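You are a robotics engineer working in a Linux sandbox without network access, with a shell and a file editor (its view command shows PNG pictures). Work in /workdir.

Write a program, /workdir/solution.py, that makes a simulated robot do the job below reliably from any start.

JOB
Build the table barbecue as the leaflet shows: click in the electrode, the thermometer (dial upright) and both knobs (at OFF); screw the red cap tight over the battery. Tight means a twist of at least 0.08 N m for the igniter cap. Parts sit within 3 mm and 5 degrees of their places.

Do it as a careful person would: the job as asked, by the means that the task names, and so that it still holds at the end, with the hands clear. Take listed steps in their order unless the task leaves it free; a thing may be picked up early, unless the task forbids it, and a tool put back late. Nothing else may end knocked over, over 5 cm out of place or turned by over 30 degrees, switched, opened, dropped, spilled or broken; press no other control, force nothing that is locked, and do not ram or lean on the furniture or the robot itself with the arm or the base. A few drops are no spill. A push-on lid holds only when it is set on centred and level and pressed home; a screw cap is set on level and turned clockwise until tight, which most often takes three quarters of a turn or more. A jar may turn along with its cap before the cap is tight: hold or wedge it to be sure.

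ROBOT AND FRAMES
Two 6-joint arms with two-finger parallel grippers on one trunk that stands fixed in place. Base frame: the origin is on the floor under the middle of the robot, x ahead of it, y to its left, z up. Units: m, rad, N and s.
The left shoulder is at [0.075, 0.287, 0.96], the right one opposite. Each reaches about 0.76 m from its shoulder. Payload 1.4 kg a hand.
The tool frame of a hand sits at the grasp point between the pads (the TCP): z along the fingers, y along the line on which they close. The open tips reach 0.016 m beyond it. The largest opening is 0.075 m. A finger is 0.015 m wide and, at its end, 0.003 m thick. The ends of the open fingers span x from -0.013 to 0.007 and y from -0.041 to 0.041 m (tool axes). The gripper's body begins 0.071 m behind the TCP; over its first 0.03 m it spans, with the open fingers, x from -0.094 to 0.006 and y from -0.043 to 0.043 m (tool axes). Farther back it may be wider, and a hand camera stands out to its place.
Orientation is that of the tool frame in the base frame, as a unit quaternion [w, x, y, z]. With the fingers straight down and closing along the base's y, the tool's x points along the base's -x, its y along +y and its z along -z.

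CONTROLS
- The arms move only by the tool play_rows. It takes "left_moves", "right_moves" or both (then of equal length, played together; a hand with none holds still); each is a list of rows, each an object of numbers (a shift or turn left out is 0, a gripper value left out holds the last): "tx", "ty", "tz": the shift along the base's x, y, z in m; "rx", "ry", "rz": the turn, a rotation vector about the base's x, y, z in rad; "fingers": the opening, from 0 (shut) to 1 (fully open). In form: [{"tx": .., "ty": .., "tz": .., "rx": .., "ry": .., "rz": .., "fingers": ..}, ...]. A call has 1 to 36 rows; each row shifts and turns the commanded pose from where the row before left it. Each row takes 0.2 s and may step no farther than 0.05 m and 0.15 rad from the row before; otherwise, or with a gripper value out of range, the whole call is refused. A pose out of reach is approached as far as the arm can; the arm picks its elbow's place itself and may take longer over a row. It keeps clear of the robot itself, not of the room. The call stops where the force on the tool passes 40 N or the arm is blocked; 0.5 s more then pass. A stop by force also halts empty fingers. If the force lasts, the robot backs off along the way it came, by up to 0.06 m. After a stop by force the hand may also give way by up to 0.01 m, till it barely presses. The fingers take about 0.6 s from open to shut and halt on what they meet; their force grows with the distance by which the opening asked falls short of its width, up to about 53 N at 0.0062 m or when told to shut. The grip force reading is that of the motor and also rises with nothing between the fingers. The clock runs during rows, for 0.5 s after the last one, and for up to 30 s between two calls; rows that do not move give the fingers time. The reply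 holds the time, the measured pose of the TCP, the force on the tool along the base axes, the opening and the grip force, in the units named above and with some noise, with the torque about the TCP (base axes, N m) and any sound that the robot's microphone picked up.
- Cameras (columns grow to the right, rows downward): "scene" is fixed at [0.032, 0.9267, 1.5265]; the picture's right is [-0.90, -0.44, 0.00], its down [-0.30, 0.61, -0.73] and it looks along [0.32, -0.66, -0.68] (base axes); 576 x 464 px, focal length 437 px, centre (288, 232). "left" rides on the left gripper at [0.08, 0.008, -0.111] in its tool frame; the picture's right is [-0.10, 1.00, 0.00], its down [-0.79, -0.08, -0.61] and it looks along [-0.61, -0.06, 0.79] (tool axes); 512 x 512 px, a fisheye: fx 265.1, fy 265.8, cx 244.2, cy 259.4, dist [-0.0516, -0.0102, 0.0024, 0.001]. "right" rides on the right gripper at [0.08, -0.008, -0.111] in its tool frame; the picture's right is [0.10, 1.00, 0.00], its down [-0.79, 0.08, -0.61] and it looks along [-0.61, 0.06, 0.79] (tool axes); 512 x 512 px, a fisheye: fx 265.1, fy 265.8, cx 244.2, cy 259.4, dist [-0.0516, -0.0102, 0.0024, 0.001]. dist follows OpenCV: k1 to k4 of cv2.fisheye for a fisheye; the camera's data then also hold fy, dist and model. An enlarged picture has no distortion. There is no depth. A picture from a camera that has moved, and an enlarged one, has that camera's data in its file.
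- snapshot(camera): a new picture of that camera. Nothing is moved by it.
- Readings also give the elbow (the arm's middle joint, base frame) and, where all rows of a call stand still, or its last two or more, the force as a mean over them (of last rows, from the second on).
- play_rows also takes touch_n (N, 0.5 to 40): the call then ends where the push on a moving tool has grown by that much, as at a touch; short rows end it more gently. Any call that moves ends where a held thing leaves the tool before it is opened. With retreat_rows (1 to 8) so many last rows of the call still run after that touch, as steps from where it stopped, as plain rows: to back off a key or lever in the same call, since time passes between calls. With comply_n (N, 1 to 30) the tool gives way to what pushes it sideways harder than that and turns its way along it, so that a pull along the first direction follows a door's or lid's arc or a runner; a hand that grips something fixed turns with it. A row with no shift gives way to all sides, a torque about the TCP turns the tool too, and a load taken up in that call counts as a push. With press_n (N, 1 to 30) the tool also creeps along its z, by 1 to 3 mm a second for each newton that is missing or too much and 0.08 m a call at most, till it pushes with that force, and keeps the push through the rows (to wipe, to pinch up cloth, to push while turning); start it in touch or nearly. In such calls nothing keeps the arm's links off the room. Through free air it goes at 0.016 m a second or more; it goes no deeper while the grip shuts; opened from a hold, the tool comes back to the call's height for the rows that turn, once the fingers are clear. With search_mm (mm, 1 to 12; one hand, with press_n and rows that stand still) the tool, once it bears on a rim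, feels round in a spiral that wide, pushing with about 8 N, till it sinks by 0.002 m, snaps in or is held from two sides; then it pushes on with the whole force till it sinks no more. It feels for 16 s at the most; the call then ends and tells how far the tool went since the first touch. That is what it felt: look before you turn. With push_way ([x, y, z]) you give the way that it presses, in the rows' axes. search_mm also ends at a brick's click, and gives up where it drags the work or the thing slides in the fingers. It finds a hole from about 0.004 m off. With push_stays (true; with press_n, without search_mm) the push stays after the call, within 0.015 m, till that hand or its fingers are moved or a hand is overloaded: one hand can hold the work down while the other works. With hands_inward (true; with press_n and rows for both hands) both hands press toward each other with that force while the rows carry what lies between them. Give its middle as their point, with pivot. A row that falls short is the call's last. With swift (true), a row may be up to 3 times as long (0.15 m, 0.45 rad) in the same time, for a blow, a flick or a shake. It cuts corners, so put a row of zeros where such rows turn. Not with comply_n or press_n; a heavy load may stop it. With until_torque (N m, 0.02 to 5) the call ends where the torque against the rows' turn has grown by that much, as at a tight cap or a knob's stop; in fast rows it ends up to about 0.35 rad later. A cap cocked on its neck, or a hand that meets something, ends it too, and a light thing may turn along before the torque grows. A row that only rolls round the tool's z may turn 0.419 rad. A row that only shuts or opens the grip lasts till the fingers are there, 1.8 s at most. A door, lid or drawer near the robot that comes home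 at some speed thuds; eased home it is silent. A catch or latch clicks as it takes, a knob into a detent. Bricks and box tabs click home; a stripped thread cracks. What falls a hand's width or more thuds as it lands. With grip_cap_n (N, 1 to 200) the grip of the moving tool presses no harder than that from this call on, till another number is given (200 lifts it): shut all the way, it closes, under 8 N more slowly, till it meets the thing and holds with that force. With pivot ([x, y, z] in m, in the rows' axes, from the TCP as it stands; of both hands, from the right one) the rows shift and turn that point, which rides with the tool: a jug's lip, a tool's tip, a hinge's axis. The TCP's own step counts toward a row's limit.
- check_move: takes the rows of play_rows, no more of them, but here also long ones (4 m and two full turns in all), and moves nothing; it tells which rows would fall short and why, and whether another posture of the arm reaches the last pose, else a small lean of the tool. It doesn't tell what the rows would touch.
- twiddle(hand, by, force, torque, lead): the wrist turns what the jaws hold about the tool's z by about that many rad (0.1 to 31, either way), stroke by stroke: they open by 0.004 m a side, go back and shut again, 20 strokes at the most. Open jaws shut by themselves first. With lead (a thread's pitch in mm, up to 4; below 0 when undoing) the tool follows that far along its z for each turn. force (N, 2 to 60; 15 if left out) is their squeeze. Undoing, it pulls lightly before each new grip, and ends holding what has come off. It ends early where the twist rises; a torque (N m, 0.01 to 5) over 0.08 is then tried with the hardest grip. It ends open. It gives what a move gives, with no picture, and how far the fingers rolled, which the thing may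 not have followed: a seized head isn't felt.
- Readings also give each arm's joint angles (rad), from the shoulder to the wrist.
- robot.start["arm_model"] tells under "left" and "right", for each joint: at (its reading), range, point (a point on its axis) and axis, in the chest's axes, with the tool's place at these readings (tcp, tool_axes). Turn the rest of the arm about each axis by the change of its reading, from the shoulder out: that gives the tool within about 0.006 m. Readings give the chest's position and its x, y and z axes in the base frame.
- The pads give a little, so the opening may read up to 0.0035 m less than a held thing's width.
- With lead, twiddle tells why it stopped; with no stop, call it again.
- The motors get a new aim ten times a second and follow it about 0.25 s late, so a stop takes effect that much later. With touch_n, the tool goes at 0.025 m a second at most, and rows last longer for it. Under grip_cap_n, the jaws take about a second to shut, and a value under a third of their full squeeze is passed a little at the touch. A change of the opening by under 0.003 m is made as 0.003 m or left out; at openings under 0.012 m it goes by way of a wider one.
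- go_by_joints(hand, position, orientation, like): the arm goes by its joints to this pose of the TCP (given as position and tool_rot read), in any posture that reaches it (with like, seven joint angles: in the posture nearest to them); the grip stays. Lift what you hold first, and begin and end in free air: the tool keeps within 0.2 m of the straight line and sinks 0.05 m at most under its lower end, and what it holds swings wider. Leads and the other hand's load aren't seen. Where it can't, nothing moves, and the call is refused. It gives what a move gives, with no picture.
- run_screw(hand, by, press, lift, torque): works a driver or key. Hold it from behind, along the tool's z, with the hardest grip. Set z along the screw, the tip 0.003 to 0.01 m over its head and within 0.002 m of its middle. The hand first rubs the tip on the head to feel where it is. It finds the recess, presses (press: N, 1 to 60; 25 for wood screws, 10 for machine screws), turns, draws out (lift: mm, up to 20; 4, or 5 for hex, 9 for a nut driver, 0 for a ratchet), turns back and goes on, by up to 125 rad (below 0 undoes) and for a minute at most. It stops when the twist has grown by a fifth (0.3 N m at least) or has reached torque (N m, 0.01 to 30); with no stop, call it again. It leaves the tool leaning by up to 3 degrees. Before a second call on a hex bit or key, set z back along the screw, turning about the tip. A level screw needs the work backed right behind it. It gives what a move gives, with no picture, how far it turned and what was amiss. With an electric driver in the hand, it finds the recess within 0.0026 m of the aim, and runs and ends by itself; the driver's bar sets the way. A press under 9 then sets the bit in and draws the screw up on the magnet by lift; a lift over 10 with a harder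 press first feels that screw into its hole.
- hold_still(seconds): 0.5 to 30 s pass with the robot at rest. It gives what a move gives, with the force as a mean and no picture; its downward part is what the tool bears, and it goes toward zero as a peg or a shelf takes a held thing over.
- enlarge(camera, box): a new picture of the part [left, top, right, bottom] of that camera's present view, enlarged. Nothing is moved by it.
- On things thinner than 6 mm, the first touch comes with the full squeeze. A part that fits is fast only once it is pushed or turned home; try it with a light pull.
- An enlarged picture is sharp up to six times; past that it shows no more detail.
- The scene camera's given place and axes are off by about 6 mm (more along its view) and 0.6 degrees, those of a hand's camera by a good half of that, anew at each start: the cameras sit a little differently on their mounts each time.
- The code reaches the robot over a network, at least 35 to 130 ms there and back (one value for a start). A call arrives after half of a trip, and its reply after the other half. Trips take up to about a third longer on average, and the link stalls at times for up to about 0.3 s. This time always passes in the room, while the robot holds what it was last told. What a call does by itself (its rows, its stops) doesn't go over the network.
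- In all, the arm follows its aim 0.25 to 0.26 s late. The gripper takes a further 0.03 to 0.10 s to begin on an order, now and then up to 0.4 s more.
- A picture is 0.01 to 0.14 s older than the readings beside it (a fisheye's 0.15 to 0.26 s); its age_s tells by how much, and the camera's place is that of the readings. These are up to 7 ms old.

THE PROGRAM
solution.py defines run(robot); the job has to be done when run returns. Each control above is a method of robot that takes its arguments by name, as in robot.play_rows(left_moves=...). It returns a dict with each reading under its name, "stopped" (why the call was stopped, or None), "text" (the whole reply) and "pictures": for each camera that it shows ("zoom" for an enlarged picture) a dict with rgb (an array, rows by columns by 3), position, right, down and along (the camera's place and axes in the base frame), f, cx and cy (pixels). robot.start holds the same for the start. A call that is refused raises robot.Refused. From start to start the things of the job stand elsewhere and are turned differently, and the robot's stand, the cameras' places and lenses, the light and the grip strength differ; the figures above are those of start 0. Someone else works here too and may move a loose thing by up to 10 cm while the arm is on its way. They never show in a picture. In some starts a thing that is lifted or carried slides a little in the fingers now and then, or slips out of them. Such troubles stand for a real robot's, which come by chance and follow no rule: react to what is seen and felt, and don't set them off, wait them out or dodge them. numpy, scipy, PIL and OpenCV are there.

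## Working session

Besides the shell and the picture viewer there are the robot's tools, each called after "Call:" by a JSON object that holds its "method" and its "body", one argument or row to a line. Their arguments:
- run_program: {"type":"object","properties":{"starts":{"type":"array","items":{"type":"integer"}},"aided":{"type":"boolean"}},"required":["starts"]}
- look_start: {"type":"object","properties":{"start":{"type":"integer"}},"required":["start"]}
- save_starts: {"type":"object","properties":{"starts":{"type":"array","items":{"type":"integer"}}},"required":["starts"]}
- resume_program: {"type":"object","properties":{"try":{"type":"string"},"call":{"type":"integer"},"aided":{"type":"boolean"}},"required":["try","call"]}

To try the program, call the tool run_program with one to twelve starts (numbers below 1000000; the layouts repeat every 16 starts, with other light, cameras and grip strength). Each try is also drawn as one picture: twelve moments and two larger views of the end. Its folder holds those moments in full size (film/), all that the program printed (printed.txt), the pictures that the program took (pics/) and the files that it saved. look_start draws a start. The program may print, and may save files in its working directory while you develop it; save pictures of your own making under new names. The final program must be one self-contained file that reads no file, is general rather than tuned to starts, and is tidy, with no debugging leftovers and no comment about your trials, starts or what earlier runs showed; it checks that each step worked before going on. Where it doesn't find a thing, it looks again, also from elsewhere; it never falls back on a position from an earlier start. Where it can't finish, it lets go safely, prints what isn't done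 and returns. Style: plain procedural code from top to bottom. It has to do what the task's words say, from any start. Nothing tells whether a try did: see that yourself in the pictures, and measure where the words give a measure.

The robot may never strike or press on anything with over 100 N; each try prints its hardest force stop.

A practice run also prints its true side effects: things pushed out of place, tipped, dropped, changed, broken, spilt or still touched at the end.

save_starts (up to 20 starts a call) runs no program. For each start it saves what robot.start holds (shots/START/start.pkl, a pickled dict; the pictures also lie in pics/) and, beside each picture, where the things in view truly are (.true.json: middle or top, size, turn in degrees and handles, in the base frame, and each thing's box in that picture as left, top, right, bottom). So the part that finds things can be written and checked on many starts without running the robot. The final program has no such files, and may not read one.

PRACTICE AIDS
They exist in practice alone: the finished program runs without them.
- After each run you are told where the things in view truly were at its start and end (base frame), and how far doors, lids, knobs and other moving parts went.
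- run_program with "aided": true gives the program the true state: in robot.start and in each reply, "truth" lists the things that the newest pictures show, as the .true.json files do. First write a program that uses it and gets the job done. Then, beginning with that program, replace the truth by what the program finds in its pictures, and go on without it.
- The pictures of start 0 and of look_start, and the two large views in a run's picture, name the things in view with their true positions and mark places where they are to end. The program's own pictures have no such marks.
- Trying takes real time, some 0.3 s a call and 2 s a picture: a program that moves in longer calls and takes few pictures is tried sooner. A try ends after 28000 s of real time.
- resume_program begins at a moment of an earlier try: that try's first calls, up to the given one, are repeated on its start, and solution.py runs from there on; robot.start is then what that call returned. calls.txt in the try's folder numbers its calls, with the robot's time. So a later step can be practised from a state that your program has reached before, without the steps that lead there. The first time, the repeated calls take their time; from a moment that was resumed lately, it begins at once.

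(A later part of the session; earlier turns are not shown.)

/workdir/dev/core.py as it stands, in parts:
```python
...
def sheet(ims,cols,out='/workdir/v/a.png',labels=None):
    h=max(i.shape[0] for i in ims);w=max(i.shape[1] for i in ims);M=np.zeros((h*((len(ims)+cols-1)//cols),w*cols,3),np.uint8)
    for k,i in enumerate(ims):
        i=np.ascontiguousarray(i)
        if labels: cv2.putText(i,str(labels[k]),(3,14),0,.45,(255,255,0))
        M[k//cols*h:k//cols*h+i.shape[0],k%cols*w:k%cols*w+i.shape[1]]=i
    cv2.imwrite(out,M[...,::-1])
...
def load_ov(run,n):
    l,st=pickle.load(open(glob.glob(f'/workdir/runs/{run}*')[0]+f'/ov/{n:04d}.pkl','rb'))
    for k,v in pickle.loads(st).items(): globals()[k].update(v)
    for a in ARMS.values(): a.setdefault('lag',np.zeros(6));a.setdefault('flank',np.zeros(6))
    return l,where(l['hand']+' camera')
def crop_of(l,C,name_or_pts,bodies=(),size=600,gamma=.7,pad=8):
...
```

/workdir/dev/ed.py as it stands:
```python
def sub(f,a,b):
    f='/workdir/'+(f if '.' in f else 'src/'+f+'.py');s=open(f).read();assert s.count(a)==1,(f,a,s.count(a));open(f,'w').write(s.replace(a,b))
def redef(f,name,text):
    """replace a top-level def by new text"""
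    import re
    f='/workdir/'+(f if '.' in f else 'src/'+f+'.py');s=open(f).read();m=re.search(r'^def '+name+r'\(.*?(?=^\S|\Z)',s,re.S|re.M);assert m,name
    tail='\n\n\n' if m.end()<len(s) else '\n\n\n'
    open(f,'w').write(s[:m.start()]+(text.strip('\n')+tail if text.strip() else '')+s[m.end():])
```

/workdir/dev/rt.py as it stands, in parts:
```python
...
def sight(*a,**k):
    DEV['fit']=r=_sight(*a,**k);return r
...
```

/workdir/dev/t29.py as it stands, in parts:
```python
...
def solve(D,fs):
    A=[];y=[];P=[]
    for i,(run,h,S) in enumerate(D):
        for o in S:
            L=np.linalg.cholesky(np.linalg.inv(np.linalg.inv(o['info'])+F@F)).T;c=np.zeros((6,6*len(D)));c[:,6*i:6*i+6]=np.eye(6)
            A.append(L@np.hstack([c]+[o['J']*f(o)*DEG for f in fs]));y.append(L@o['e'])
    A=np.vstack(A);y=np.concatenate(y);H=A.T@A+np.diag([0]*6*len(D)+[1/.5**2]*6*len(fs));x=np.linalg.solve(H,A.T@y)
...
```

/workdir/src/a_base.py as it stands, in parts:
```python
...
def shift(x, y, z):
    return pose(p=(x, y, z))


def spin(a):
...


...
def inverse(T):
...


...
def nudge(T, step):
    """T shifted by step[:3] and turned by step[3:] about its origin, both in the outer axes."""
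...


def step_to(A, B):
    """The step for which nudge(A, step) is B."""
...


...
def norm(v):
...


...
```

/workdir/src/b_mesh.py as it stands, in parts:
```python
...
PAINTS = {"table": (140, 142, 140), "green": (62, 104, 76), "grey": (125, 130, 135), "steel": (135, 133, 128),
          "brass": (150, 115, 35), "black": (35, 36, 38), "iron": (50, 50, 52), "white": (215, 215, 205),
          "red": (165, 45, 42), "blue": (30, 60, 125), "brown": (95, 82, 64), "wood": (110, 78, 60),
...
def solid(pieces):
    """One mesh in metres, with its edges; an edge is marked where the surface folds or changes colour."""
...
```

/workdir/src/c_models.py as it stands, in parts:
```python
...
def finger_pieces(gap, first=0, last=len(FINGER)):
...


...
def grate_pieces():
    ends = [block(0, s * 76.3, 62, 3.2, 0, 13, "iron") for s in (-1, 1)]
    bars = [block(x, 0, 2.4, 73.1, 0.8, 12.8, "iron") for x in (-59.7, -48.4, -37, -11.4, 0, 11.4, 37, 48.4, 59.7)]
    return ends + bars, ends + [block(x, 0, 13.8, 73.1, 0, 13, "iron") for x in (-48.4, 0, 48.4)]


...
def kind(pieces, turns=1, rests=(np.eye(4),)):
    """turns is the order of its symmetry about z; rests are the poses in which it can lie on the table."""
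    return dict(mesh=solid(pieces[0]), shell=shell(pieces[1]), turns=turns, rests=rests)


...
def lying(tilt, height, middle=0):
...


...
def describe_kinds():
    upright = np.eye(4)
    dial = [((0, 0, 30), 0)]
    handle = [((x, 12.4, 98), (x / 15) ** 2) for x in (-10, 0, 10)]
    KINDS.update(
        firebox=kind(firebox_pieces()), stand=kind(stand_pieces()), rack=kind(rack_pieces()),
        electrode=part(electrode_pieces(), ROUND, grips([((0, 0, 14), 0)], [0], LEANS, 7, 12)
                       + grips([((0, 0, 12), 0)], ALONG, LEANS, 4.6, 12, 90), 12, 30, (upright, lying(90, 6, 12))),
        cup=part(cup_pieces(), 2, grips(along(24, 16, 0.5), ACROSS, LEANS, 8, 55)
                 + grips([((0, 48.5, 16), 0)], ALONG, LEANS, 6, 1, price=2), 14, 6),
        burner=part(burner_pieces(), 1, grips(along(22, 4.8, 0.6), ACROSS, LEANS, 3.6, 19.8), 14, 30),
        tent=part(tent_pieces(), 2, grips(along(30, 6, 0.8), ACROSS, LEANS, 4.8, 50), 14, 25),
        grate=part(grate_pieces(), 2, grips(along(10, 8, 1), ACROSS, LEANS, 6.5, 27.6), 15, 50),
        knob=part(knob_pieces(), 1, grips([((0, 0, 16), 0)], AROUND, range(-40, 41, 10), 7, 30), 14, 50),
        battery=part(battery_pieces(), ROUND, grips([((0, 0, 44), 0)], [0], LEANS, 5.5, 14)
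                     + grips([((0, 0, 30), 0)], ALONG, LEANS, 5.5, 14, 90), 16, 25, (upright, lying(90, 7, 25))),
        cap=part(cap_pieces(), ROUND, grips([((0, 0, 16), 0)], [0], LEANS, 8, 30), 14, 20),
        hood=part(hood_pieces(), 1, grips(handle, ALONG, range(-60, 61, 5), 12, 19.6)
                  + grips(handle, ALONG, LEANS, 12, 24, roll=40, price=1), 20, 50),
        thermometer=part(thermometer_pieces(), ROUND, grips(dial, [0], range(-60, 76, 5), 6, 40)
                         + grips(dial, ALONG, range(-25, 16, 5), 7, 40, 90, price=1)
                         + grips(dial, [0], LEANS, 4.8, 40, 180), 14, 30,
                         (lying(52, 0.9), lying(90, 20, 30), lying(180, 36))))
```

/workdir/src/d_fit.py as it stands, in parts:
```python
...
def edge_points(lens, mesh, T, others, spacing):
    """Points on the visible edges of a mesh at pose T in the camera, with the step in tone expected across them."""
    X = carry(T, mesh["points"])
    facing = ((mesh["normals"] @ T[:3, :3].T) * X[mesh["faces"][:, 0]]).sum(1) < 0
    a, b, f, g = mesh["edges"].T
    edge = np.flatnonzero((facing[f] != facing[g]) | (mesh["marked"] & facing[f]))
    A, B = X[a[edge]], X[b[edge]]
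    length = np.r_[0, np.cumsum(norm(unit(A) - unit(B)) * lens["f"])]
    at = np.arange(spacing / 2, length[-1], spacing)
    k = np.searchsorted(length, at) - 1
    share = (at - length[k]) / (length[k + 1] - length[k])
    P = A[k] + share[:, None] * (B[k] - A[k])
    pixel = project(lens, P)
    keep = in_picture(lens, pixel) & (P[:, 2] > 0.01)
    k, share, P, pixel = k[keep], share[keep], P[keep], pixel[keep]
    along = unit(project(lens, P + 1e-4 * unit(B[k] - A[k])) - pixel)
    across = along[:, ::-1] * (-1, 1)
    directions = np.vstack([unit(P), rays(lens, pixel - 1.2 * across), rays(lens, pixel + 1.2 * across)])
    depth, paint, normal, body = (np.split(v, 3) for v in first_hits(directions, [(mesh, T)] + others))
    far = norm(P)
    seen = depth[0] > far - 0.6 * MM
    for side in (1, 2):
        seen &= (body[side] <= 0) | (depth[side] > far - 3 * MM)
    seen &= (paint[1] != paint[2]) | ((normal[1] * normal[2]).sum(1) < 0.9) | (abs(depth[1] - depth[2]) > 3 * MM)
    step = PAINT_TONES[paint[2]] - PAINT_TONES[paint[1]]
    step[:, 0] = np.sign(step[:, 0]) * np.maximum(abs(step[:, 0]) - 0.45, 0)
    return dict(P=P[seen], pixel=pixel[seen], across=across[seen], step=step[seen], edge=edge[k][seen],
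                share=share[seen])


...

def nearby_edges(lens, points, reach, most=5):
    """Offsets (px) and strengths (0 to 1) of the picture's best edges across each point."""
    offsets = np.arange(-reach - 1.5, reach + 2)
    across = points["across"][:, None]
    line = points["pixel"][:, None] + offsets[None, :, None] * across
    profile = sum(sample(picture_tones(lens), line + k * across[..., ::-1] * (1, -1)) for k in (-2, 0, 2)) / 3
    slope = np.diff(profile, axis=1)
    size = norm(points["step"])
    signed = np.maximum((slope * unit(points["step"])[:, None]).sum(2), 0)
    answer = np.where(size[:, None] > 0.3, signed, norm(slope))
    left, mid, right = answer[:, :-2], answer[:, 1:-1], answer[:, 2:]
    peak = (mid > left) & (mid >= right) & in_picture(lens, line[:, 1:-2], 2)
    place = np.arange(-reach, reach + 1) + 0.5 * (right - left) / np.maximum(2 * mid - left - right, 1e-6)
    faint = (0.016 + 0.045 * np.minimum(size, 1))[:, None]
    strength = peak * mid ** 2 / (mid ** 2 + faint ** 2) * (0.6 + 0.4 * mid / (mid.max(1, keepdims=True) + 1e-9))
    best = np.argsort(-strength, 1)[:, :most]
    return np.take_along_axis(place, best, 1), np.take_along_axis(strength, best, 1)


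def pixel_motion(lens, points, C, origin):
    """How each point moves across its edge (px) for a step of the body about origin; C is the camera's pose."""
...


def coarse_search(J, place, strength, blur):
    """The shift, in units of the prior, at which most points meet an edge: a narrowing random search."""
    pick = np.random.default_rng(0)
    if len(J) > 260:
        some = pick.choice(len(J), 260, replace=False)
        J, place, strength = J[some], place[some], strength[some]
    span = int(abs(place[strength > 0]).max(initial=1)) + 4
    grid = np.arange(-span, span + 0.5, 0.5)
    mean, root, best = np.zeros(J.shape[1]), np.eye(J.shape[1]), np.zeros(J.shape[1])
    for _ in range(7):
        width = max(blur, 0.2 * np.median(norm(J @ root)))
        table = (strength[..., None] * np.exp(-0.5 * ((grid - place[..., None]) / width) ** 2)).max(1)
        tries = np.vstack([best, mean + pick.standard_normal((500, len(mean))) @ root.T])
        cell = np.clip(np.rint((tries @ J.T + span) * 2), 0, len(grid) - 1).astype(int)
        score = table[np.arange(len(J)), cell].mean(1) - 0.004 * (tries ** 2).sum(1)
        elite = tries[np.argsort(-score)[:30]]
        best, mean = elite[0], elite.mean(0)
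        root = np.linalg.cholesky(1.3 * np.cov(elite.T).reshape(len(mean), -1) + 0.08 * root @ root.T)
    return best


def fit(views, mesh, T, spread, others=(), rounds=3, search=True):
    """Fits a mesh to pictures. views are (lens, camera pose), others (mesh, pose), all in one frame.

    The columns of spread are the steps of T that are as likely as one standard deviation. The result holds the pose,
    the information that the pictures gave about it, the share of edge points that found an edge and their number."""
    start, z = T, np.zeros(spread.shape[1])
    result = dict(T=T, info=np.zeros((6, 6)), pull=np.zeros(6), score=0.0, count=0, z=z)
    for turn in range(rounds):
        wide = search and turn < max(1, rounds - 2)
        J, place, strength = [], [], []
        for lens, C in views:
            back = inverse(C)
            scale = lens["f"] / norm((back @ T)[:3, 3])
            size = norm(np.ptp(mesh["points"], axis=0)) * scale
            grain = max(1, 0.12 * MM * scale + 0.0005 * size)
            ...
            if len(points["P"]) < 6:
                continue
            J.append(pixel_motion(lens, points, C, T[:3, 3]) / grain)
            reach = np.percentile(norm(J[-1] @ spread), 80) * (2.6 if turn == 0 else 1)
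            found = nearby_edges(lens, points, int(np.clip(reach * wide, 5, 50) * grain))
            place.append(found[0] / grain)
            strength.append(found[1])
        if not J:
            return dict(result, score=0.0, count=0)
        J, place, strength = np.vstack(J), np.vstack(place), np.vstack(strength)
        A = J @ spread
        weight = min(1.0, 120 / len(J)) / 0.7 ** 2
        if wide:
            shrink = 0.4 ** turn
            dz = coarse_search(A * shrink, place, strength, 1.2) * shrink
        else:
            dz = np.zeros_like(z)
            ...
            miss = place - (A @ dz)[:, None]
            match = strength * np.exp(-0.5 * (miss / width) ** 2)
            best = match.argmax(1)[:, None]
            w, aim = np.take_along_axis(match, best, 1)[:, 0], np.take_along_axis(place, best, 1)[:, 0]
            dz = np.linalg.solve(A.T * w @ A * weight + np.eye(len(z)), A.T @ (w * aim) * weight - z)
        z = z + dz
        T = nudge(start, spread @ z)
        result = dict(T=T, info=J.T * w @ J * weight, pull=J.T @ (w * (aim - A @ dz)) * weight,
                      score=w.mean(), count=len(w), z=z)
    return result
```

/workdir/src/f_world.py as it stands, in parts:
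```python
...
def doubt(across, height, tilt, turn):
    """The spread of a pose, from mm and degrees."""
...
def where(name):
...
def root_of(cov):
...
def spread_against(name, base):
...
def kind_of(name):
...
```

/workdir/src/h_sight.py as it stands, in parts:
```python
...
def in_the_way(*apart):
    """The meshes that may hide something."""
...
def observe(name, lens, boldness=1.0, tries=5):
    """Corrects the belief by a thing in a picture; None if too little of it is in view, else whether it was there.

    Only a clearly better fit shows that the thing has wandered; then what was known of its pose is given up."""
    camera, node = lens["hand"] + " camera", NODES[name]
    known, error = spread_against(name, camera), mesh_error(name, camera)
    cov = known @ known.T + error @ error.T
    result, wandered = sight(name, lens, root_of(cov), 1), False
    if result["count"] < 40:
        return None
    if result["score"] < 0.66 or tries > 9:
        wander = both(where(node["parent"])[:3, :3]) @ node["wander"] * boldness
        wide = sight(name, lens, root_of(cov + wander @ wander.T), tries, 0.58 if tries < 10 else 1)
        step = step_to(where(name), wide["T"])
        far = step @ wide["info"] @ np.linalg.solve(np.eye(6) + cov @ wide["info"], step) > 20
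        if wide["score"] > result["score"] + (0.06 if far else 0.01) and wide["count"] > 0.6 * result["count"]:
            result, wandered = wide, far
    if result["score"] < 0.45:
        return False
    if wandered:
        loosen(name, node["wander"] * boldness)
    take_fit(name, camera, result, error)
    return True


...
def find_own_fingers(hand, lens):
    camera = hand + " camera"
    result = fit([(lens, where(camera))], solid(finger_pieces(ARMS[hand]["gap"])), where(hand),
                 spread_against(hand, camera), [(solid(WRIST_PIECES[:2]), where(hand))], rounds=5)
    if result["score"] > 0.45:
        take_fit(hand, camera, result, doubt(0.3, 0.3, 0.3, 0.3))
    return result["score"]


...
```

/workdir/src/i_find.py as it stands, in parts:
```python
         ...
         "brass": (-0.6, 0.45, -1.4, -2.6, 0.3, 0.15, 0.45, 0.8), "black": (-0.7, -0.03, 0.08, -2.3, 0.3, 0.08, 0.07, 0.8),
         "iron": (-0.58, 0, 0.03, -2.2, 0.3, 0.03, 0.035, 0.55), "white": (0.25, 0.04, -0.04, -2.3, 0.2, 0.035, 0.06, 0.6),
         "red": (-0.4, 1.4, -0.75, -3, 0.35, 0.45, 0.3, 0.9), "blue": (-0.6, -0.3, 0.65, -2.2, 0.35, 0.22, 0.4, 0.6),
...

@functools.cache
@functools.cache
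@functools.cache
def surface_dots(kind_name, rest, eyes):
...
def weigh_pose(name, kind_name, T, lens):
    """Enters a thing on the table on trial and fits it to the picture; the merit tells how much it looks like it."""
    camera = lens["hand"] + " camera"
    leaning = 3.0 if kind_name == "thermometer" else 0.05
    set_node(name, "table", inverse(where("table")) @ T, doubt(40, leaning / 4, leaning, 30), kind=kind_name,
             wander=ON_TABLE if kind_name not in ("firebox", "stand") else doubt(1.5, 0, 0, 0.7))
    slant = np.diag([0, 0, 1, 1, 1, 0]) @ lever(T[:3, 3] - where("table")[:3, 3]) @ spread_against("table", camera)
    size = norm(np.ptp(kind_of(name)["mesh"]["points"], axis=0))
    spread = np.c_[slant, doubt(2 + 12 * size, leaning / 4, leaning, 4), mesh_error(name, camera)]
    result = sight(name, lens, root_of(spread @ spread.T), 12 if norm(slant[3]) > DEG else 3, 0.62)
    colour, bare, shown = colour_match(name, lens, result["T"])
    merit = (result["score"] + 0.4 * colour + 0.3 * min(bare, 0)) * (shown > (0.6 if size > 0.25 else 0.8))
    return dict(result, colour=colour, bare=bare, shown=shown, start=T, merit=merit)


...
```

View /workdir/v/a.png

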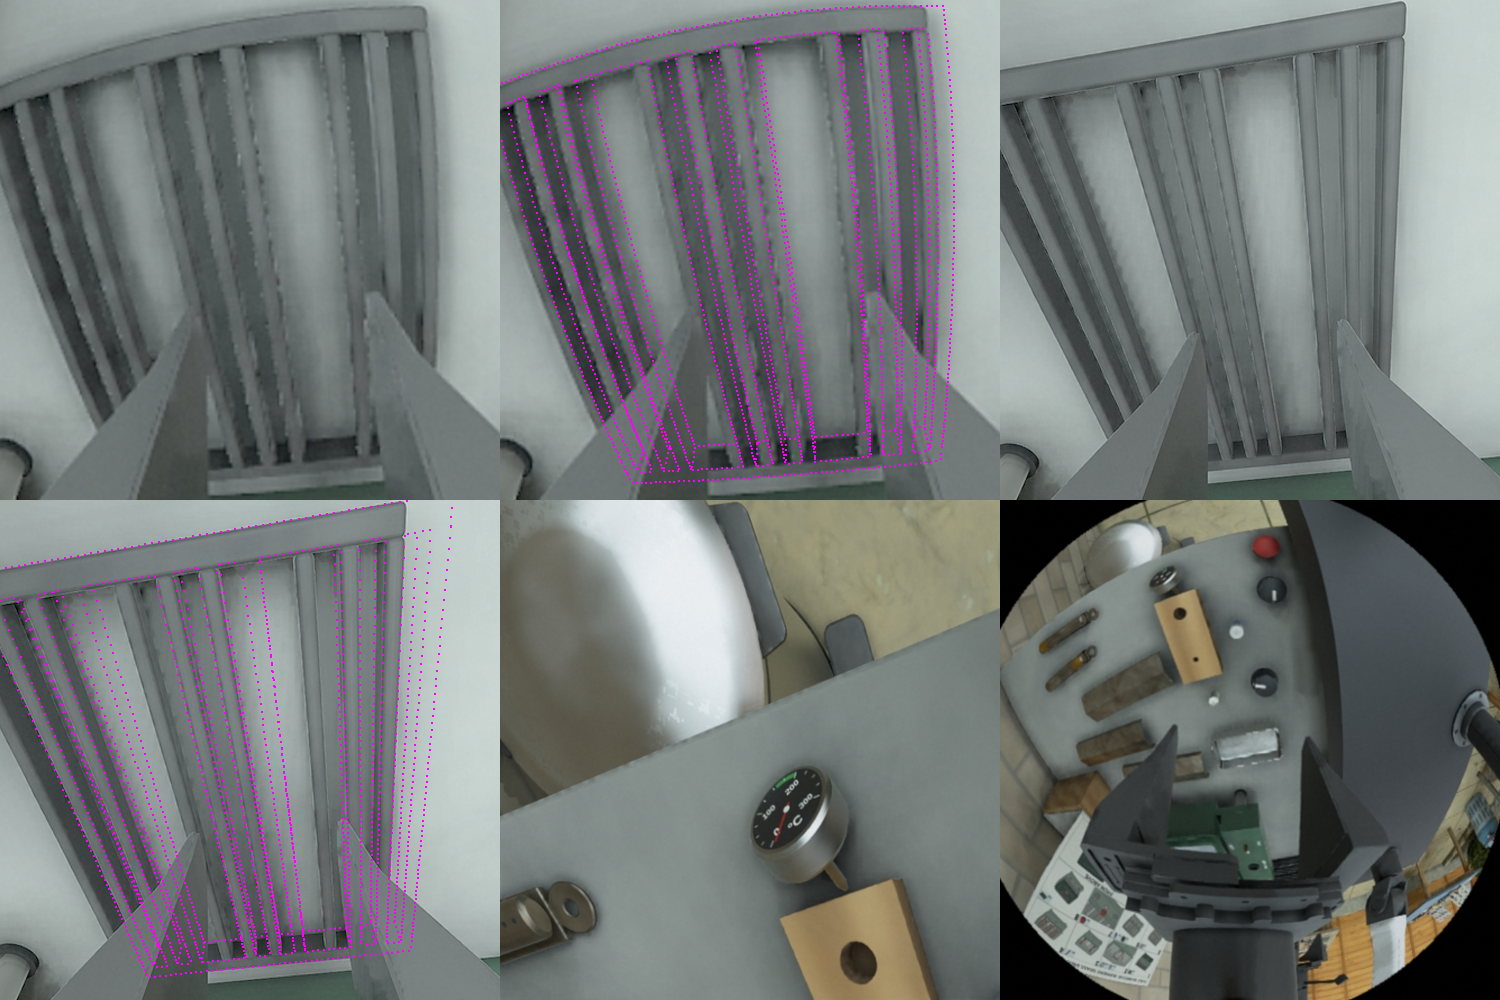

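```bash
cd /workdir; cat > dev/t44.py <<'E'
exec(open('/workdir/dev/core.py').read());describe_kinds()
ims=[]
for run,n,k in(('030_start6',72,'grate 2'),('030_start6',73,'grate 2')):
    l,C=load_ov(run,n);T0=where(k);rs=[];print(np.sqrt(np.diag(spread_against(k,'left camera')@spread_against(k,'left camera').T))*1000)
    for dx in range(-16,17,2):
        r=fit([(l,C)],KINDS['grate']['mesh'],T0@shift(dx*MM,0,0),root_of(doubt(2,2,1,1.5)**2),in_the_way(k),4);rs.append(r)
        print(dx,round(r['score'],2),r['count'],(inverse(T0)@r['T'])[:3,3]*1000,step_to(T0,r['T'])[3:]/DEG)
    r=max(rs,key=lambda r:r['score'])
    ims.append(crop_of(l,C,k,[(KINDS['grate']['mesh'],r['T'])],750,.8))
sheet(ims,2)
E
rm -f v/a.png; python dev/t44.py
```

```text
[ 1.8283  1.6093  0.9913  3.9907  4.2359 14.3508]
-16 0.26 802 [-13.0664  -0.7194  -0.9892] [ 0.1092 -1.0472  1.1461]
-14 0.25 827 [-13.0553  -0.6914  -1.1504] [-0.0969 -1.0751  1.199 ]
-12 0.25 829 [-13.0091  -0.6718  -1.143 ] [-0.1398 -1.0532  1.1414]
-10 0.25 829 [-13.0176  -0.6526  -1.2157] [-0.2235 -1.0725  1.1634]
-8 0.25 809 [-9.2576 -0.9834  1.6097] [1.1714 0.5459 1.5569]
-6 0.36 755 [-3.0193 -0.7518  0.6562] [ 1.3467 -0.0076  1.8184]
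-4 0.36 757 [-3.0028 -0.7518  0.6381] [ 1.2366 -0.0205  1.8177]
-2 0.36 755 [-3.0045 -0.7507  0.6418] [ 1.2793 -0.0195  1.8228]
0 0.36 756 [-2.9915 -0.7456  0.6188] [ 1.2288 -0.0279  1.8166]
2 0.32 745 [ 1.6673 -0.6091  0.9233] [1.1172 0.265  1.7629]
4 0.52 796 [ 8.3062 -0.4524  0.7252] [1.9063 0.1588 1.7182]
6 0.52 796 [ 8.3233 -0.4495  0.71  ] [1.9295 0.1731 1.7026]
8 0.5 774 [ 8.3719 -0.4616  0.7041] [1.7251 0.2051 1.6873]
10 0.5 774 [ 8.3799 -0.4567  0.6856] [1.7254 0.191  1.687 ]
12 0.55 785 [12.9878 -0.2613  0.4558] [2.1807 0.041  1.7323]
14 0.55 785 [12.9887 -0.2625  0.4466] [2.1951 0.0648 1.7287]
16 0.55 786 [12.9945 -0.2558  0.4408] [2.209  0.059  1.7231]
[ 1.3316  1.1274  0.6534  2.5663  2.3175 14.1057]
-16 0.29 840 [-18.2422   1.184    1.735 ] [1.052  0.0847 1.8504]
-14 0.29 845 [-18.1875   1.1772   1.6636] [0.796  0.1561 1.8357]
-12 0.21 859 [-11.2707   1.4128   1.0269] [-0.9349  0.1295  1.8353]
-10 0.25 852 [-6.9414  1.6355 -0.0483] [ 0.7331 -0.5444  1.8809]
-8 0.24 853 [-6.9492  1.6347 -0.0434] [ 0.7713 -0.545   1.8842]
-6 0.26 837 [-4.2226  1.6765  0.6196] [-0.5696 -0.0474  1.6798]
-4 0.26 839 [-4.2937  1.6618  0.6975] [-0.725  -0.0192  1.7391]
-2 0.26 839 [-4.2784  1.6607  0.6926] [-0.7103 -0.0278  1.7276]
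0 0.3 809 [2.5667 1.8447 1.3238] [1.029  0.0303 1.8447]
2 0.3 812 [2.5786 1.8509 1.246 ] [ 1.0591 -0.0254  1.8113]
4 0.39 795 [7.389  1.9877 1.0241] [1.7415 0.1095 1.729 ]
6 0.4 795 [7.4098 1.9782 1.0482] [1.6885 0.1578 1.7391]
8 0.39 795 [7.4025 1.981  1.0293] [1.6927 0.1407 1.7353]
10 0.41 809 [ 7.5814 -4.4353  1.02  ] [1.6905 0.3053 1.7714]
12 0.44 800 [13.9789  2.1972  1.3953] [ 1.0466 -0.0039  1.8114]
14 0.58 793 [18.7233  2.3087  1.0617] [1.0695 0.2678 1.8042]
16 0.6 797 [18.9085 -4.0928  1.0505] [1.0354 0.3703 1.8269]
```

View /workdir/v/a.png

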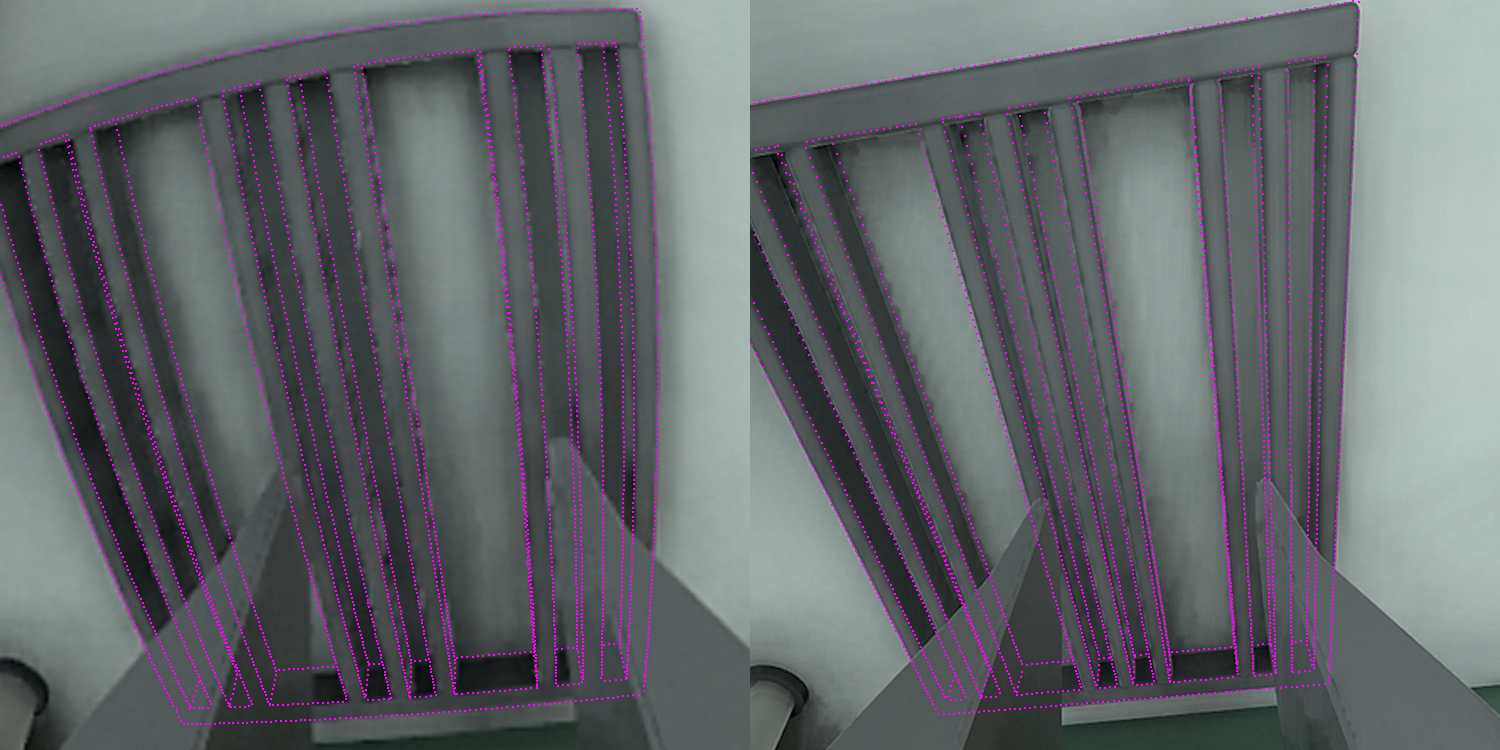

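```bash
cd /workdir; grep -l 'see grate' runs/*/log.txt; for r in 029_start6 030_start6 030_start12 028_start12 027_start6 037_start17; do echo $r; W=80 ./lg $r | grep 'see grate' | awk '{printf "%s%s:%s:%s:%s/%s ", $5,$7,$6,substr($8,1,1),$9,$10}'; echo; done
```

```text
runs/015_start1/log.txt
runs/015_start4/log.txt
runs/015_start5/log.txt
runs/015_start6/log.txt
runs/016_start1/log.txt
runs/016_start6/log.txt
runs/018_start6/log.txt
runs/021_start6/log.txt
runs/024_start6/log.txt
runs/026_start12/log.txt
runs/026_start6/log.txt
runs/027_start12/log.txt
runs/027_start6/log.txt
runs/028_start12/log.txt
runs/028_start6/log.txt
runs/029_start6/log.txt
runs/030_start12/log.txt
runs/030_start6/log.txt
runs/037_start17/log.txt
runs/037_start22/log.txt
029_start6
1W:137:T:0.51/773 1W:139:T:0.52/820 
030_start6
2W:6:T:0.78/242 1W:10:T:0.67/1035 2W:10:T:0.57/1079 1W:17:T:0.53/488 2W:17:T:0.55/545 1W:21:T:0.57/451 2W:21:T:0.62/379 1W:25:F:0.40/790 1Z:26:T:0.58/813 1Z:29:T:0.60/733 1Z:38:T:0.69/741 1W:42:T:0.58/732 1W:44:T:0.60/740 1W:46:T:0.57/742 1W:50:T:0.57/741 1W:63:T:0.55/687 1W:67:T:0.59/811 1Z:68:T:0.62/820 2W:72:F:0.34/760 2Z:73:F:0.35/804 
030_start12
2W:5:T:0.65/71 1W:9:T:0.67/1032 2W:9:T:0.53/1081 1W:16:T:0.60/418 2W:16:T:0.66/256 1W:18:T:0.60/138 2W:18:T:0.69/215 1W:20:T:0.59/399 2W:20:T:0.59/203 
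028_start12
2W:5:T:0.58/64 1W:9:T:0.67/1037 2W:9:T:0.50/1081 1W:16:T:0.62/416 2W:16:T:0.65/264 1W:18:T:0.59/127 2W:18:T:0.68/214 1W:20:T:0.57/403 2W:20:T:0.57/209 
027_start6
2W:6:T:0.77/257 1W:10:T:0.65/1037 2W:10:T:0.54/1120 1W:17:T:0.55/471 2W:17:T:0.56/555 1W:21:T:0.57/449 2W:21:T:0.62/388 1W:180:F:0.39/748 1Z:181:F:0.36/798 
037_start17
1W:46:T:0.66/398 2W:46:T:0.51/290 1W:50:T:0.56/350 2W:50:F:0.43/299 1W:53:T:0.54/302 2W:53:T:0.63/351 1W:57:T:0.51/316 2W:57:T:0.62/186 1W:59:T:0.54/402 2W:59:T:0.61/305 1W:66:T:0.72/420 2W:66:T:0.54/580 
```

```bash
cd /workdir; python - <<'E'
exec(open('dev/ed.py').read())
sub('b_mesh','"iron": (50, 50, 52), ','"iron": (50, 50, 52), "shade": (8, 8, 8),\n          ')
sub('c_models','''    return ends + bars, ends''','''    top_lit = [PAINT_NUMBER["shade"]] * 5 + [PAINT_NUMBER["iron"]]
    return [(points, faces, top_lit) for points, faces, _ in ends + bars], ends''')
sub('i_find','"iron": (-0.58, 0, 0.03, -2.2, 0.3, 0.03, 0.035, 0.55), ','"iron": (-0.55, 0, 0.03, -2.2, 0.3, 0.03, 0.035, 0.55), "shade": (-0.7, 0, 0.03, -2.2, 0.35, 0.03, 0.04, 0.6),\n         ')
sub('i_find','@functools.cache\n@functools.cache\n@functools.cache','@functools.cache')
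E
cat > dev/t45.py <<'E'
exec(open('/workdir/dev/core.py').read());describe_kinds()
CASES=[('030_start6',10,1),('030_start6',10,2),('030_start6',17,2),('030_start6',25,1),('030_start6',26,1),('030_start6',38,1),('030_start6',44,1),('030_start6',67,1),('030_start6',68,1),('030_start6',72,2),('030_start6',73,2),('030_start12',9,2),('027_start6',180,1),('027_start6',181,1),('029_start6',137,1),('037_start17',50,2),('037_start17',66,2),('037_start17',53,1)]
if __name__=='__main__':
  ims=[];REF={}
  for run,n,g in CASES:
    k=f'grate {g}';l,C=load_ov(run,n);T0=where(k);rs=[];oth=in_the_way(k)
    for dx in range(-21,22,3):
      for dy in(-4,3):
        r=fit([(l,C)],KINDS['grate']['mesh'],T0@shift(dx*MM,dy*MM,0),root_of(doubt(2,1.5,1,1.5)**2),oth,4);rs.append(r)
    r=max(rs,key=lambda r:r['score']);REF[run,n,g]=r['T']
    second=max([q for q in rs if norm((q['T']-r['T'])[:3,3])>.003],key=lambda r:r['score'])
    print(run,n,g,'best %.2f second %.2f'%(r['score'],second['score']),(inverse(T0)@r['T'])[:3,3]*1000,(inverse(r['T'])@second['T'])[:3,3]*1000,flush=True)
    ims.append(crop_of(l,C,k,[(KINDS['grate']['mesh'],r['T'])],300,.8))
  pickle.dump(REF,open('/tmp/gref.pkl','wb'));sheet(ims,6)
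E
rm -f v/a.png; time python dev/t45.py
```

```text
030_start6 10 1 best 0.70 second 0.63 [-3.768  -3.9575  3.0216] [-0.6118  6.1555 -1.2506]
030_start6 10 2 best 0.48 second 0.44 [-5.4039 -6.7304  3.7989] [0.0535 6.4791 0.0239]
030_start6 17 2 best 0.50 second 0.50 [-2.6137  0.1329 -3.3351] [-20.7791   4.147    6.6288]
030_start6 25 1 best 0.35 second 0.34 [-8.8485  6.4009  1.3544] [-0.0213 -7.3686 -0.0635]
030_start6 26 1 best 0.52 second 0.49 [-7.7358 -1.3762  5.9201] [0.0064 6.3419 0.055 ]
030_start6 38 1 best 0.64 second 0.61 [-0.0818 -1.4483  2.6907] [0.0144 6.4225 0.1343]
030_start6 44 1 best 0.57 second 0.46 [ 0.0439 -2.0257  1.6227] [-11.4862   0.0224  -0.3042]
030_start6 67 1 best 0.54 second 0.51 [0.6471 4.8604 1.995 ] [ -0.0059 -12.3326  -0.1309]
030_start6 68 1 best 0.56 second 0.54 [-0.1787 -0.9978  1.0602] [0.0039 6.2405 0.1092]
030_start6 72 2 best 0.50 second 0.34 [13.0061 -0.2224  0.3888] [11.7981  0.1957 -0.6827]
030_start6 73 2 best 0.54 second 0.52 [18.9026 -4.1004  1.0654] [0.0045 6.4136 0.0597]
030_start12 9 2 best 0.45 second 0.43 [-3.7253 -4.0776  4.0945] [0.0025 6.3408 0.0402]
027_start6 180 1 best 0.45 second 0.36 [-5.4317 -0.4733  4.6859] [ 4.9024 -0.0156  0.123 ]
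027_start6 181 1 best 0.56 second 0.48 [-4.906   0.3352  4.537 ] [-0.0169 -5.8543 -0.1132]
029_start6 137 1 best 0.47 second 0.45 [ 0.0107  3.0827 -0.108 ] [-0.0148 -6.3919  0.0792]
037_start17 50 2 best 0.47 second 0.47 [ 6.0436  0.2047 -4.0897] [ 4.8834  0.9321 -1.0891]
037_start17 66 2 best 0.70 second 0.70 [-13.378   -1.3095  -2.8459] [-2.9551  0.5138  3.0321]
037_start17 53 1 best 0.49 second 0.49 [ 9.6043 -1.3821  0.7652] [ 2.5261  3.1407 -0.8778]
real	0m38.512s
user	0m37.973s
sys	0m0.185s
```

View /workdir/v/a.png

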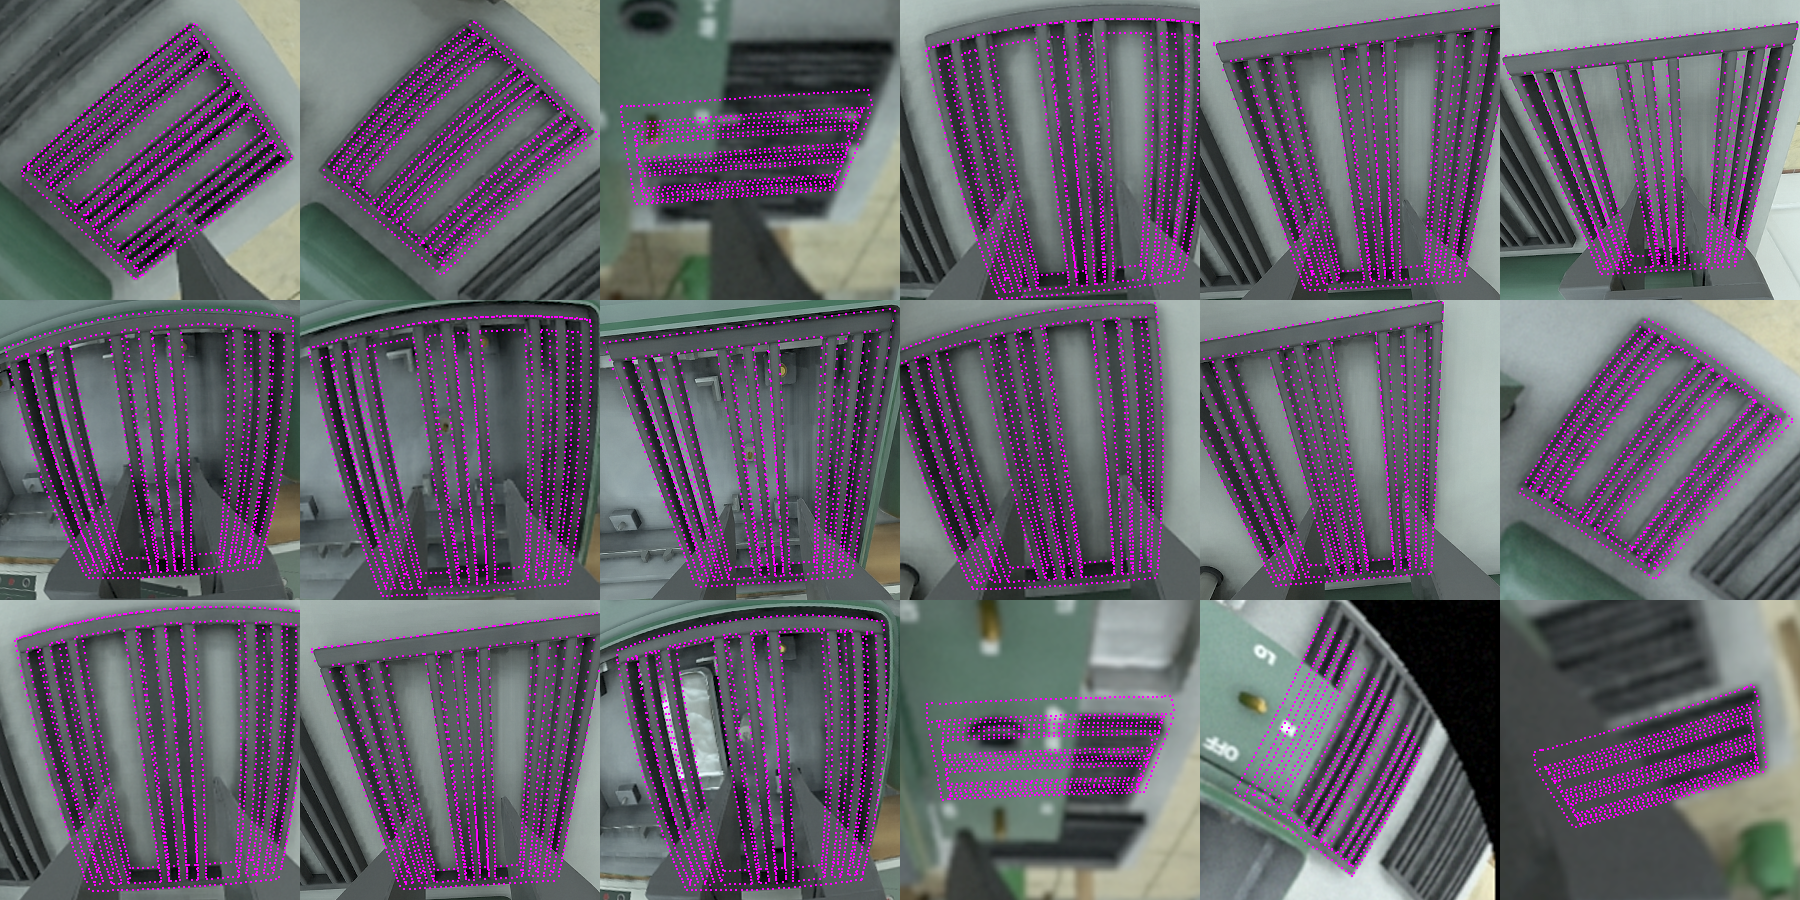

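```bash
cd /workdir; python - <<'E'
exec(open('dev/ed.py').read())
sub('d_fit','''    return dict(P=P[seen], pixel=pixel[seen], across=across[seen], step=step[seen], edge=edge[k][seen],
                share=share[seen])''','''    runs = abs((B - A)[k][seen] @ T[:3, :3]).argmax(1)
    return dict(P=P[seen], pixel=pixel[seen], across=across[seen], step=step[seen], edge=edge[k][seen],
                share=share[seen], rarity=(np.bincount(runs)[runs] + 0.06 * len(runs)) ** -0.6)''')
redef('d_fit','coarse_search','''def coarse_search(J, place, strength, rarity):
    """The shift, in units of the prior, at which most points meet an edge: a narrowing random search."""
    pick = np.random.default_rng(0)
    if len(J) > 260:
        some = pick.choice(len(J), 260, replace=False, p=rarity / rarity.sum())
        J, place, strength = J[some], place[some], strength[some]
    span = int(abs(place[strength > 0]).max(initial=1)) + 4
    grid = np.arange(-span, span + 0.5, 0.5)
    mean, root, best = np.zeros(J.shape[1]), np.eye(J.shape[1]), np.zeros(J.shape[1])
    for _ in range(7):
        width = max(1.2, 0.2 * np.median(norm(J @ root)))
        table = (strength[..., None] * np.exp(-0.5 * ((grid - place[..., None]) / width) ** 2)).max(1)
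        tries = np.vstack([best, mean + pick.standard_normal((500, len(mean))) @ root.T])
        cell = np.clip(np.rint((tries @ J.T + span) * 2), 0, len(grid) - 1).astype(int)
        score = table[np.arange(len(J)), cell].mean(1) - 0.004 * (tries ** 2).sum(1)
        elite = tries[np.argsort(-score)[:30]]
        best, mean = elite[0], elite.mean(0)
        root = np.linalg.cholesky(1.3 * np.cov(elite.T).reshape(len(mean), -1) + 0.08 * root @ root.T)
    return best
''')
redef('d_fit','fit','''def fit(lens, C, mesh, start, spread, others, rounds=4, z=None):
    """Fits a mesh to a picture taken from C, while others, given as (mesh, pose), may hide it.

    The columns of spread are the steps from start that are as likely as one standard deviation; given a mix z of them,
    only its neighbourhood is searched. The result holds the pose, the information that the picture gave about it, the
    share of edge points that found an edge and their number."""
    searches, z = (0, z) if z is not None else (rounds - 2, np.zeros(spread.shape[1]))
    back, T = inverse(C), nudge(start, spread @ z)
    others = [(other_mesh, back @ S) for other_mesh, S in others]
    result = dict(T=T, info=np.zeros((6, 6)), pull=np.zeros(6), score=0.0, count=0, z=z)
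    for turn in range(rounds):
        wide = turn < searches
        scale = lens["f"] / norm((back @ T)[:3, 3])
        size = norm(np.ptp(mesh["points"], axis=0)) * scale
        grain = max(1, 0.12 * MM * scale + 0.0005 * size)
        points = edge_points(lens, mesh, back @ T, others, np.clip(size / (25 if wide else 50), 2, 9))
        if len(points["P"]) < 6:
            return dict(result, score=0.0, count=0)
        J = pixel_motion(lens, points, C, T[:3, 3]) / grain
        A = J @ spread
        reach = np.percentile(norm(A), 80) * (2.6 if turn == 0 else 1)
        place, strength = nearby_edges(lens, points, int(np.clip(reach * wide, 5, 50) * grain), 7 if wide else 4)
        place = place / grain
        weight = min(1.0, 120 / len(J)) / 0.7 ** 2
        dz = coarse_search(A * 0.4 ** turn, place, strength, points["rarity"]) * 0.4 ** turn if wide else 0 * z
        for width in (2.0, 1.5, 1.2, 1.0, 1.0, 1.0):
            miss = place - (A @ dz)[:, None]
            match = strength * np.exp(-0.5 * (miss / width) ** 2)
            best = match.argmax(1)[:, None]
            w, aim = np.take_along_axis(match, best, 1)[:, 0], np.take_along_axis(place, best, 1)[:, 0]
            dz = np.linalg.solve(A.T * w @ A * weight + np.eye(len(z)), A.T @ (w * aim) * weight - z)
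        z = z + dz
        T = nudge(start, spread @ z)
        result = dict(T=T, info=J.T * w @ J * weight, pull=J.T @ (w * (aim - A @ dz)) * weight,
                      score=np.average(w, weights=points["rarity"]), count=len(w), z=z)
    return result
''')
sub('d_fit','def nearby_edges(lens, points, reach, most=5):','def nearby_edges(lens, points, reach, most):')
sub('d_fit','''def fit(lens, C, mesh, start, spread, others, rounds=4, z=None):''','''def fit(lens, C, mesh, start, spread, others, rounds=4):''')
sub('d_fit','''    The columns of spread are the steps from start that are as likely as one standard deviation; given a mix z of them,
    only its neighbourhood is searched. The result holds the pose, the information that the picture gave about it, the
    share of edge points that found an edge and their number."""
    searches, z = (0, z) if z is not None else (rounds - 2, np.zeros(spread.shape[1]))
    back, T = inverse(C), nudge(start, spread @ z)
''','''    The columns of spread are the steps from start that are as likely as one standard deviation; all rounds but the
    last two search that far. The result holds the pose, the information that the picture gave about it, the share of
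    edge points that found an edge and their number."""
    back, T, z = inverse(C), start, np.zeros(spread.shape[1])
''')
sub('d_fit','wide = turn < searches','wide = turn < rounds - 2')
sub('d_fit','score=0.0, count=0, z=z)','score=0.0, count=0)')
sub('d_fit','count=len(w), z=z)','count=len(w))')
redef('h_sight','sight','''def sight(name, lens, T, spread, tries, enough=0.58):
    """Fits a thing to a picture, from this pose and then from others about it, without changing the belief."""
    C, facts, others = where(lens["hand"] + " camera"), kind_of(name), in_the_way(name)

    def better(result):
        return result if result["score"] > best["score"] + 0.005 and result["count"] > 0.6 * first["count"] else best

    best = first = fit(lens, C, facts["mesh"], T, spread, others)
    if tries == 1 or first["count"] < 40:
        return best
    for step in np.random.default_rng(0).standard_normal((tries - 1, 6)) @ spread.T:
        if best["score"] < enough:
            best = better(fit(lens, C, facts["mesh"], nudge(T, step), spread * 0.7, others))
    for _ in range(3):
        before = best
        for echo in facts["echoes"]:
            best = better(fit(lens, C, facts["mesh"], best["T"] @ echo, spread * 0.3, others, 2))
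        if best is before:
            break
    return best
''')
sub('h_sight','sight(name, lens, root_of(cov), 1)','sight(name, lens, where(name), root_of(cov), 1)')
sub('h_sight','sight(name, lens, root_of(cov + wander','sight(name, lens, where(name), root_of(cov + wander')
sub('h_sight','''fit([(lens, where(camera))], solid(finger_pieces(ARMS[hand]["gap"])), where(hand),
                 spread_against(hand, camera), [(solid(WRIST_PIECES[:2]), where(hand))], rounds=5)''','''fit(lens, where(camera), solid(finger_pieces(ARMS[hand]["gap"])), where(hand),
                 spread_against(hand, camera), [(solid(WRIST_PIECES[:2]), where(hand))], 5)''')
sub('i_find','sight(name, lens, root_of(spread','sight(name, lens, T, root_of(spread')
sub('c_models','turns=turns, rests=rests)','turns=turns, rests=rests, echoes=[])')
sub('c_models','''                         (lying(52, 0.9), lying(90, 20, 30), lying(180, 36))))''','''                         (lying(52, 0.9), lying(90, 20, 30), lying(180, 36))))
    KINDS["grate"]["echoes"] = [shift(s * x * MM, s * y * MM, 0) for x, y in ((11.4, 0), (4.8, 0), (0, 6.4)) for s in (1, -1)]''')
E
sed -i 's/fit(\[(l,C)\],/fit(l,C,/' dev/t45.py
cat > dev/t46.py <<'E'
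import sys;sys.argv=['x'];__name__='x';exec(open('/workdir/dev/t45.py').read())
REF=pickle.load(open('/tmp/gref.pkl','rb'));rng=np.random.default_rng(1)
for (run,n,g),R in REF.items():
    k=f'grate {g}';l,C=load_ov(run,n);o=[];t=time.time()
    for i in range(6):
        T=R@shift(*rng.uniform(-.014,.014,2),0)@spin(rng.normal()*.04)
        r=sight(k,l,T,root_of(doubt(4,1.5,.7,3)**2),5);e=(inverse(R)@r['T'])[:2,3]/MM
        o.append('ok' if norm(e)<2 else f"{e[0]:.0f},{e[1]:.0f}:{r['score']:.2f}")
    print(run,n,g,*o,f'{(time.time()-t)/6:.1f}s',flush=True)
E
python dev/t45.py; python dev/t46.py
```

```text
030_start6 10 1 best 0.69 second 0.56 [-3.7701 -3.9539  3.0276] [-0.6206  6.1486 -1.2604]
030_start6 10 2 best 0.51 second 0.45 [-5.3469 -6.725   3.7454] [10.7614 -0.0008  0.2133]
030_start6 17 2 best 0.49 second 0.49 [-2.5152 -0.0128 -3.383 ] [3.7731 1.2389 1.7826]
030_start6 25 1 best 0.39 second 0.37 [-8.8466  6.3973  1.3598] [-0.018  -7.355  -0.0652]
030_start6 26 1 best 0.55 second 0.49 [-7.7406 -1.3759  5.9185] [0.0155 6.3397 0.0547]
030_start6 38 1 best 0.66 second 0.59 [-0.0803 -1.4487  2.6869] [0.0126 6.4235 0.1381]
030_start6 44 1 best 0.57 second 0.52 [ 0.0385 -2.0324  1.6342] [ 0.0291  7.2436 -0.0701]
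030_start6 67 1 best 0.56 second 0.52 [ 0.6332 -0.5073  1.8569] [-0.0104  5.3596  0.2004]
030_start6 68 1 best 0.58 second 0.54 [-0.186  -0.9974  1.0611] [0.0172 6.2387 0.1088]
030_start6 72 2 best 0.53 second 0.39 [13.     -0.2389  0.4036] [11.7953  0.2104 -0.6843]
030_start6 73 2 best 0.57 second 0.51 [18.9027 -4.0995  1.0657] [0.008  6.4124 0.0536]
030_start12 9 2 best 0.46 second 0.41 [-3.6975 -4.0816  4.0852] [-0.0202  6.347   0.0666]
027_start6 180 1 best 0.51 second 0.41 [-5.4271 -0.513   4.6924] [4.8931 0.0205 0.1119]
027_start6 181 1 best 0.60 second 0.48 [-4.9062  0.3351  4.5356] [-11.3651   0.0044  -0.1301]
029_start6 137 1 best 0.47 second 0.42 [-0.0107  3.0665 -0.0842] [ 0.0224 -8.3912  0.0384]
037_start17 50 2 best 0.47 second 0.47 [ 6.0436  0.2047 -4.0897] [11.4796 -6.8081  6.433 ]
037_start17 66 2 best 0.71 second 0.70 [-14.401   -1.1586  -1.8371] [-2.1985  1.0251  2.2482]
037_start17 53 1 best 0.52 second 0.52 [2.6677 1.266  3.2336] [ 9.4622  0.3867 -3.3359]
030_start6 10 1 ok ok ok ok ok ok 0.4s
030_start6 10 2 ok ok ok ok ok ok 0.5s
030_start6 17 2 -2,-4:0.52 -4,1:0.51 -7,-2:0.53 5,-0:0.50 6,0:0.52 -6,-2:0.52 0.7s
030_start6 25 1 -7,0:0.34 ok ok ok ok ok 0.6s
030_start6 26 1 ok ok ok ok ok ok 0.6s
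030_start6 38 1 ok ok ok ok ok ok 0.3s
030_start6 44 1 ok ok ok ok ok ok 0.7s
030_start6 67 1 0,-2:0.57 ok 0,-2:0.57 ok ok ok 0.7s
030_start6 68 1 ok ok ok ok ok ok 0.8s
030_start6 72 2 ok ok ok ok ok ok 0.6s
030_start6 73 2 ok ok ok ok ok ok 0.6s
030_start12 9 2 ok ok ok ok ok ok 0.5s
027_start6 180 1 ok ok ok 0,-2:0.41 ok 5,7:0.36 0.6s
027_start6 181 1 ok ok ok ok ok ok 0.5s
029_start6 137 1 ok ok ok ok ok ok 0.9s
037_start17 50 2 -2,-0:0.46 -5,-1:0.45 -6,-2:0.46 -6,-2:0.46 -6,-1:0.47 4,1:0.46 0.5s
037_start17 66 2 ok ok ok ok ok ok 0.3s
037_start17 53 1 12,-1:0.53 9,-1:0.52 ok 4,-2:0.51 3,-2:0.52 -7,-1:0.53 0.5s
```

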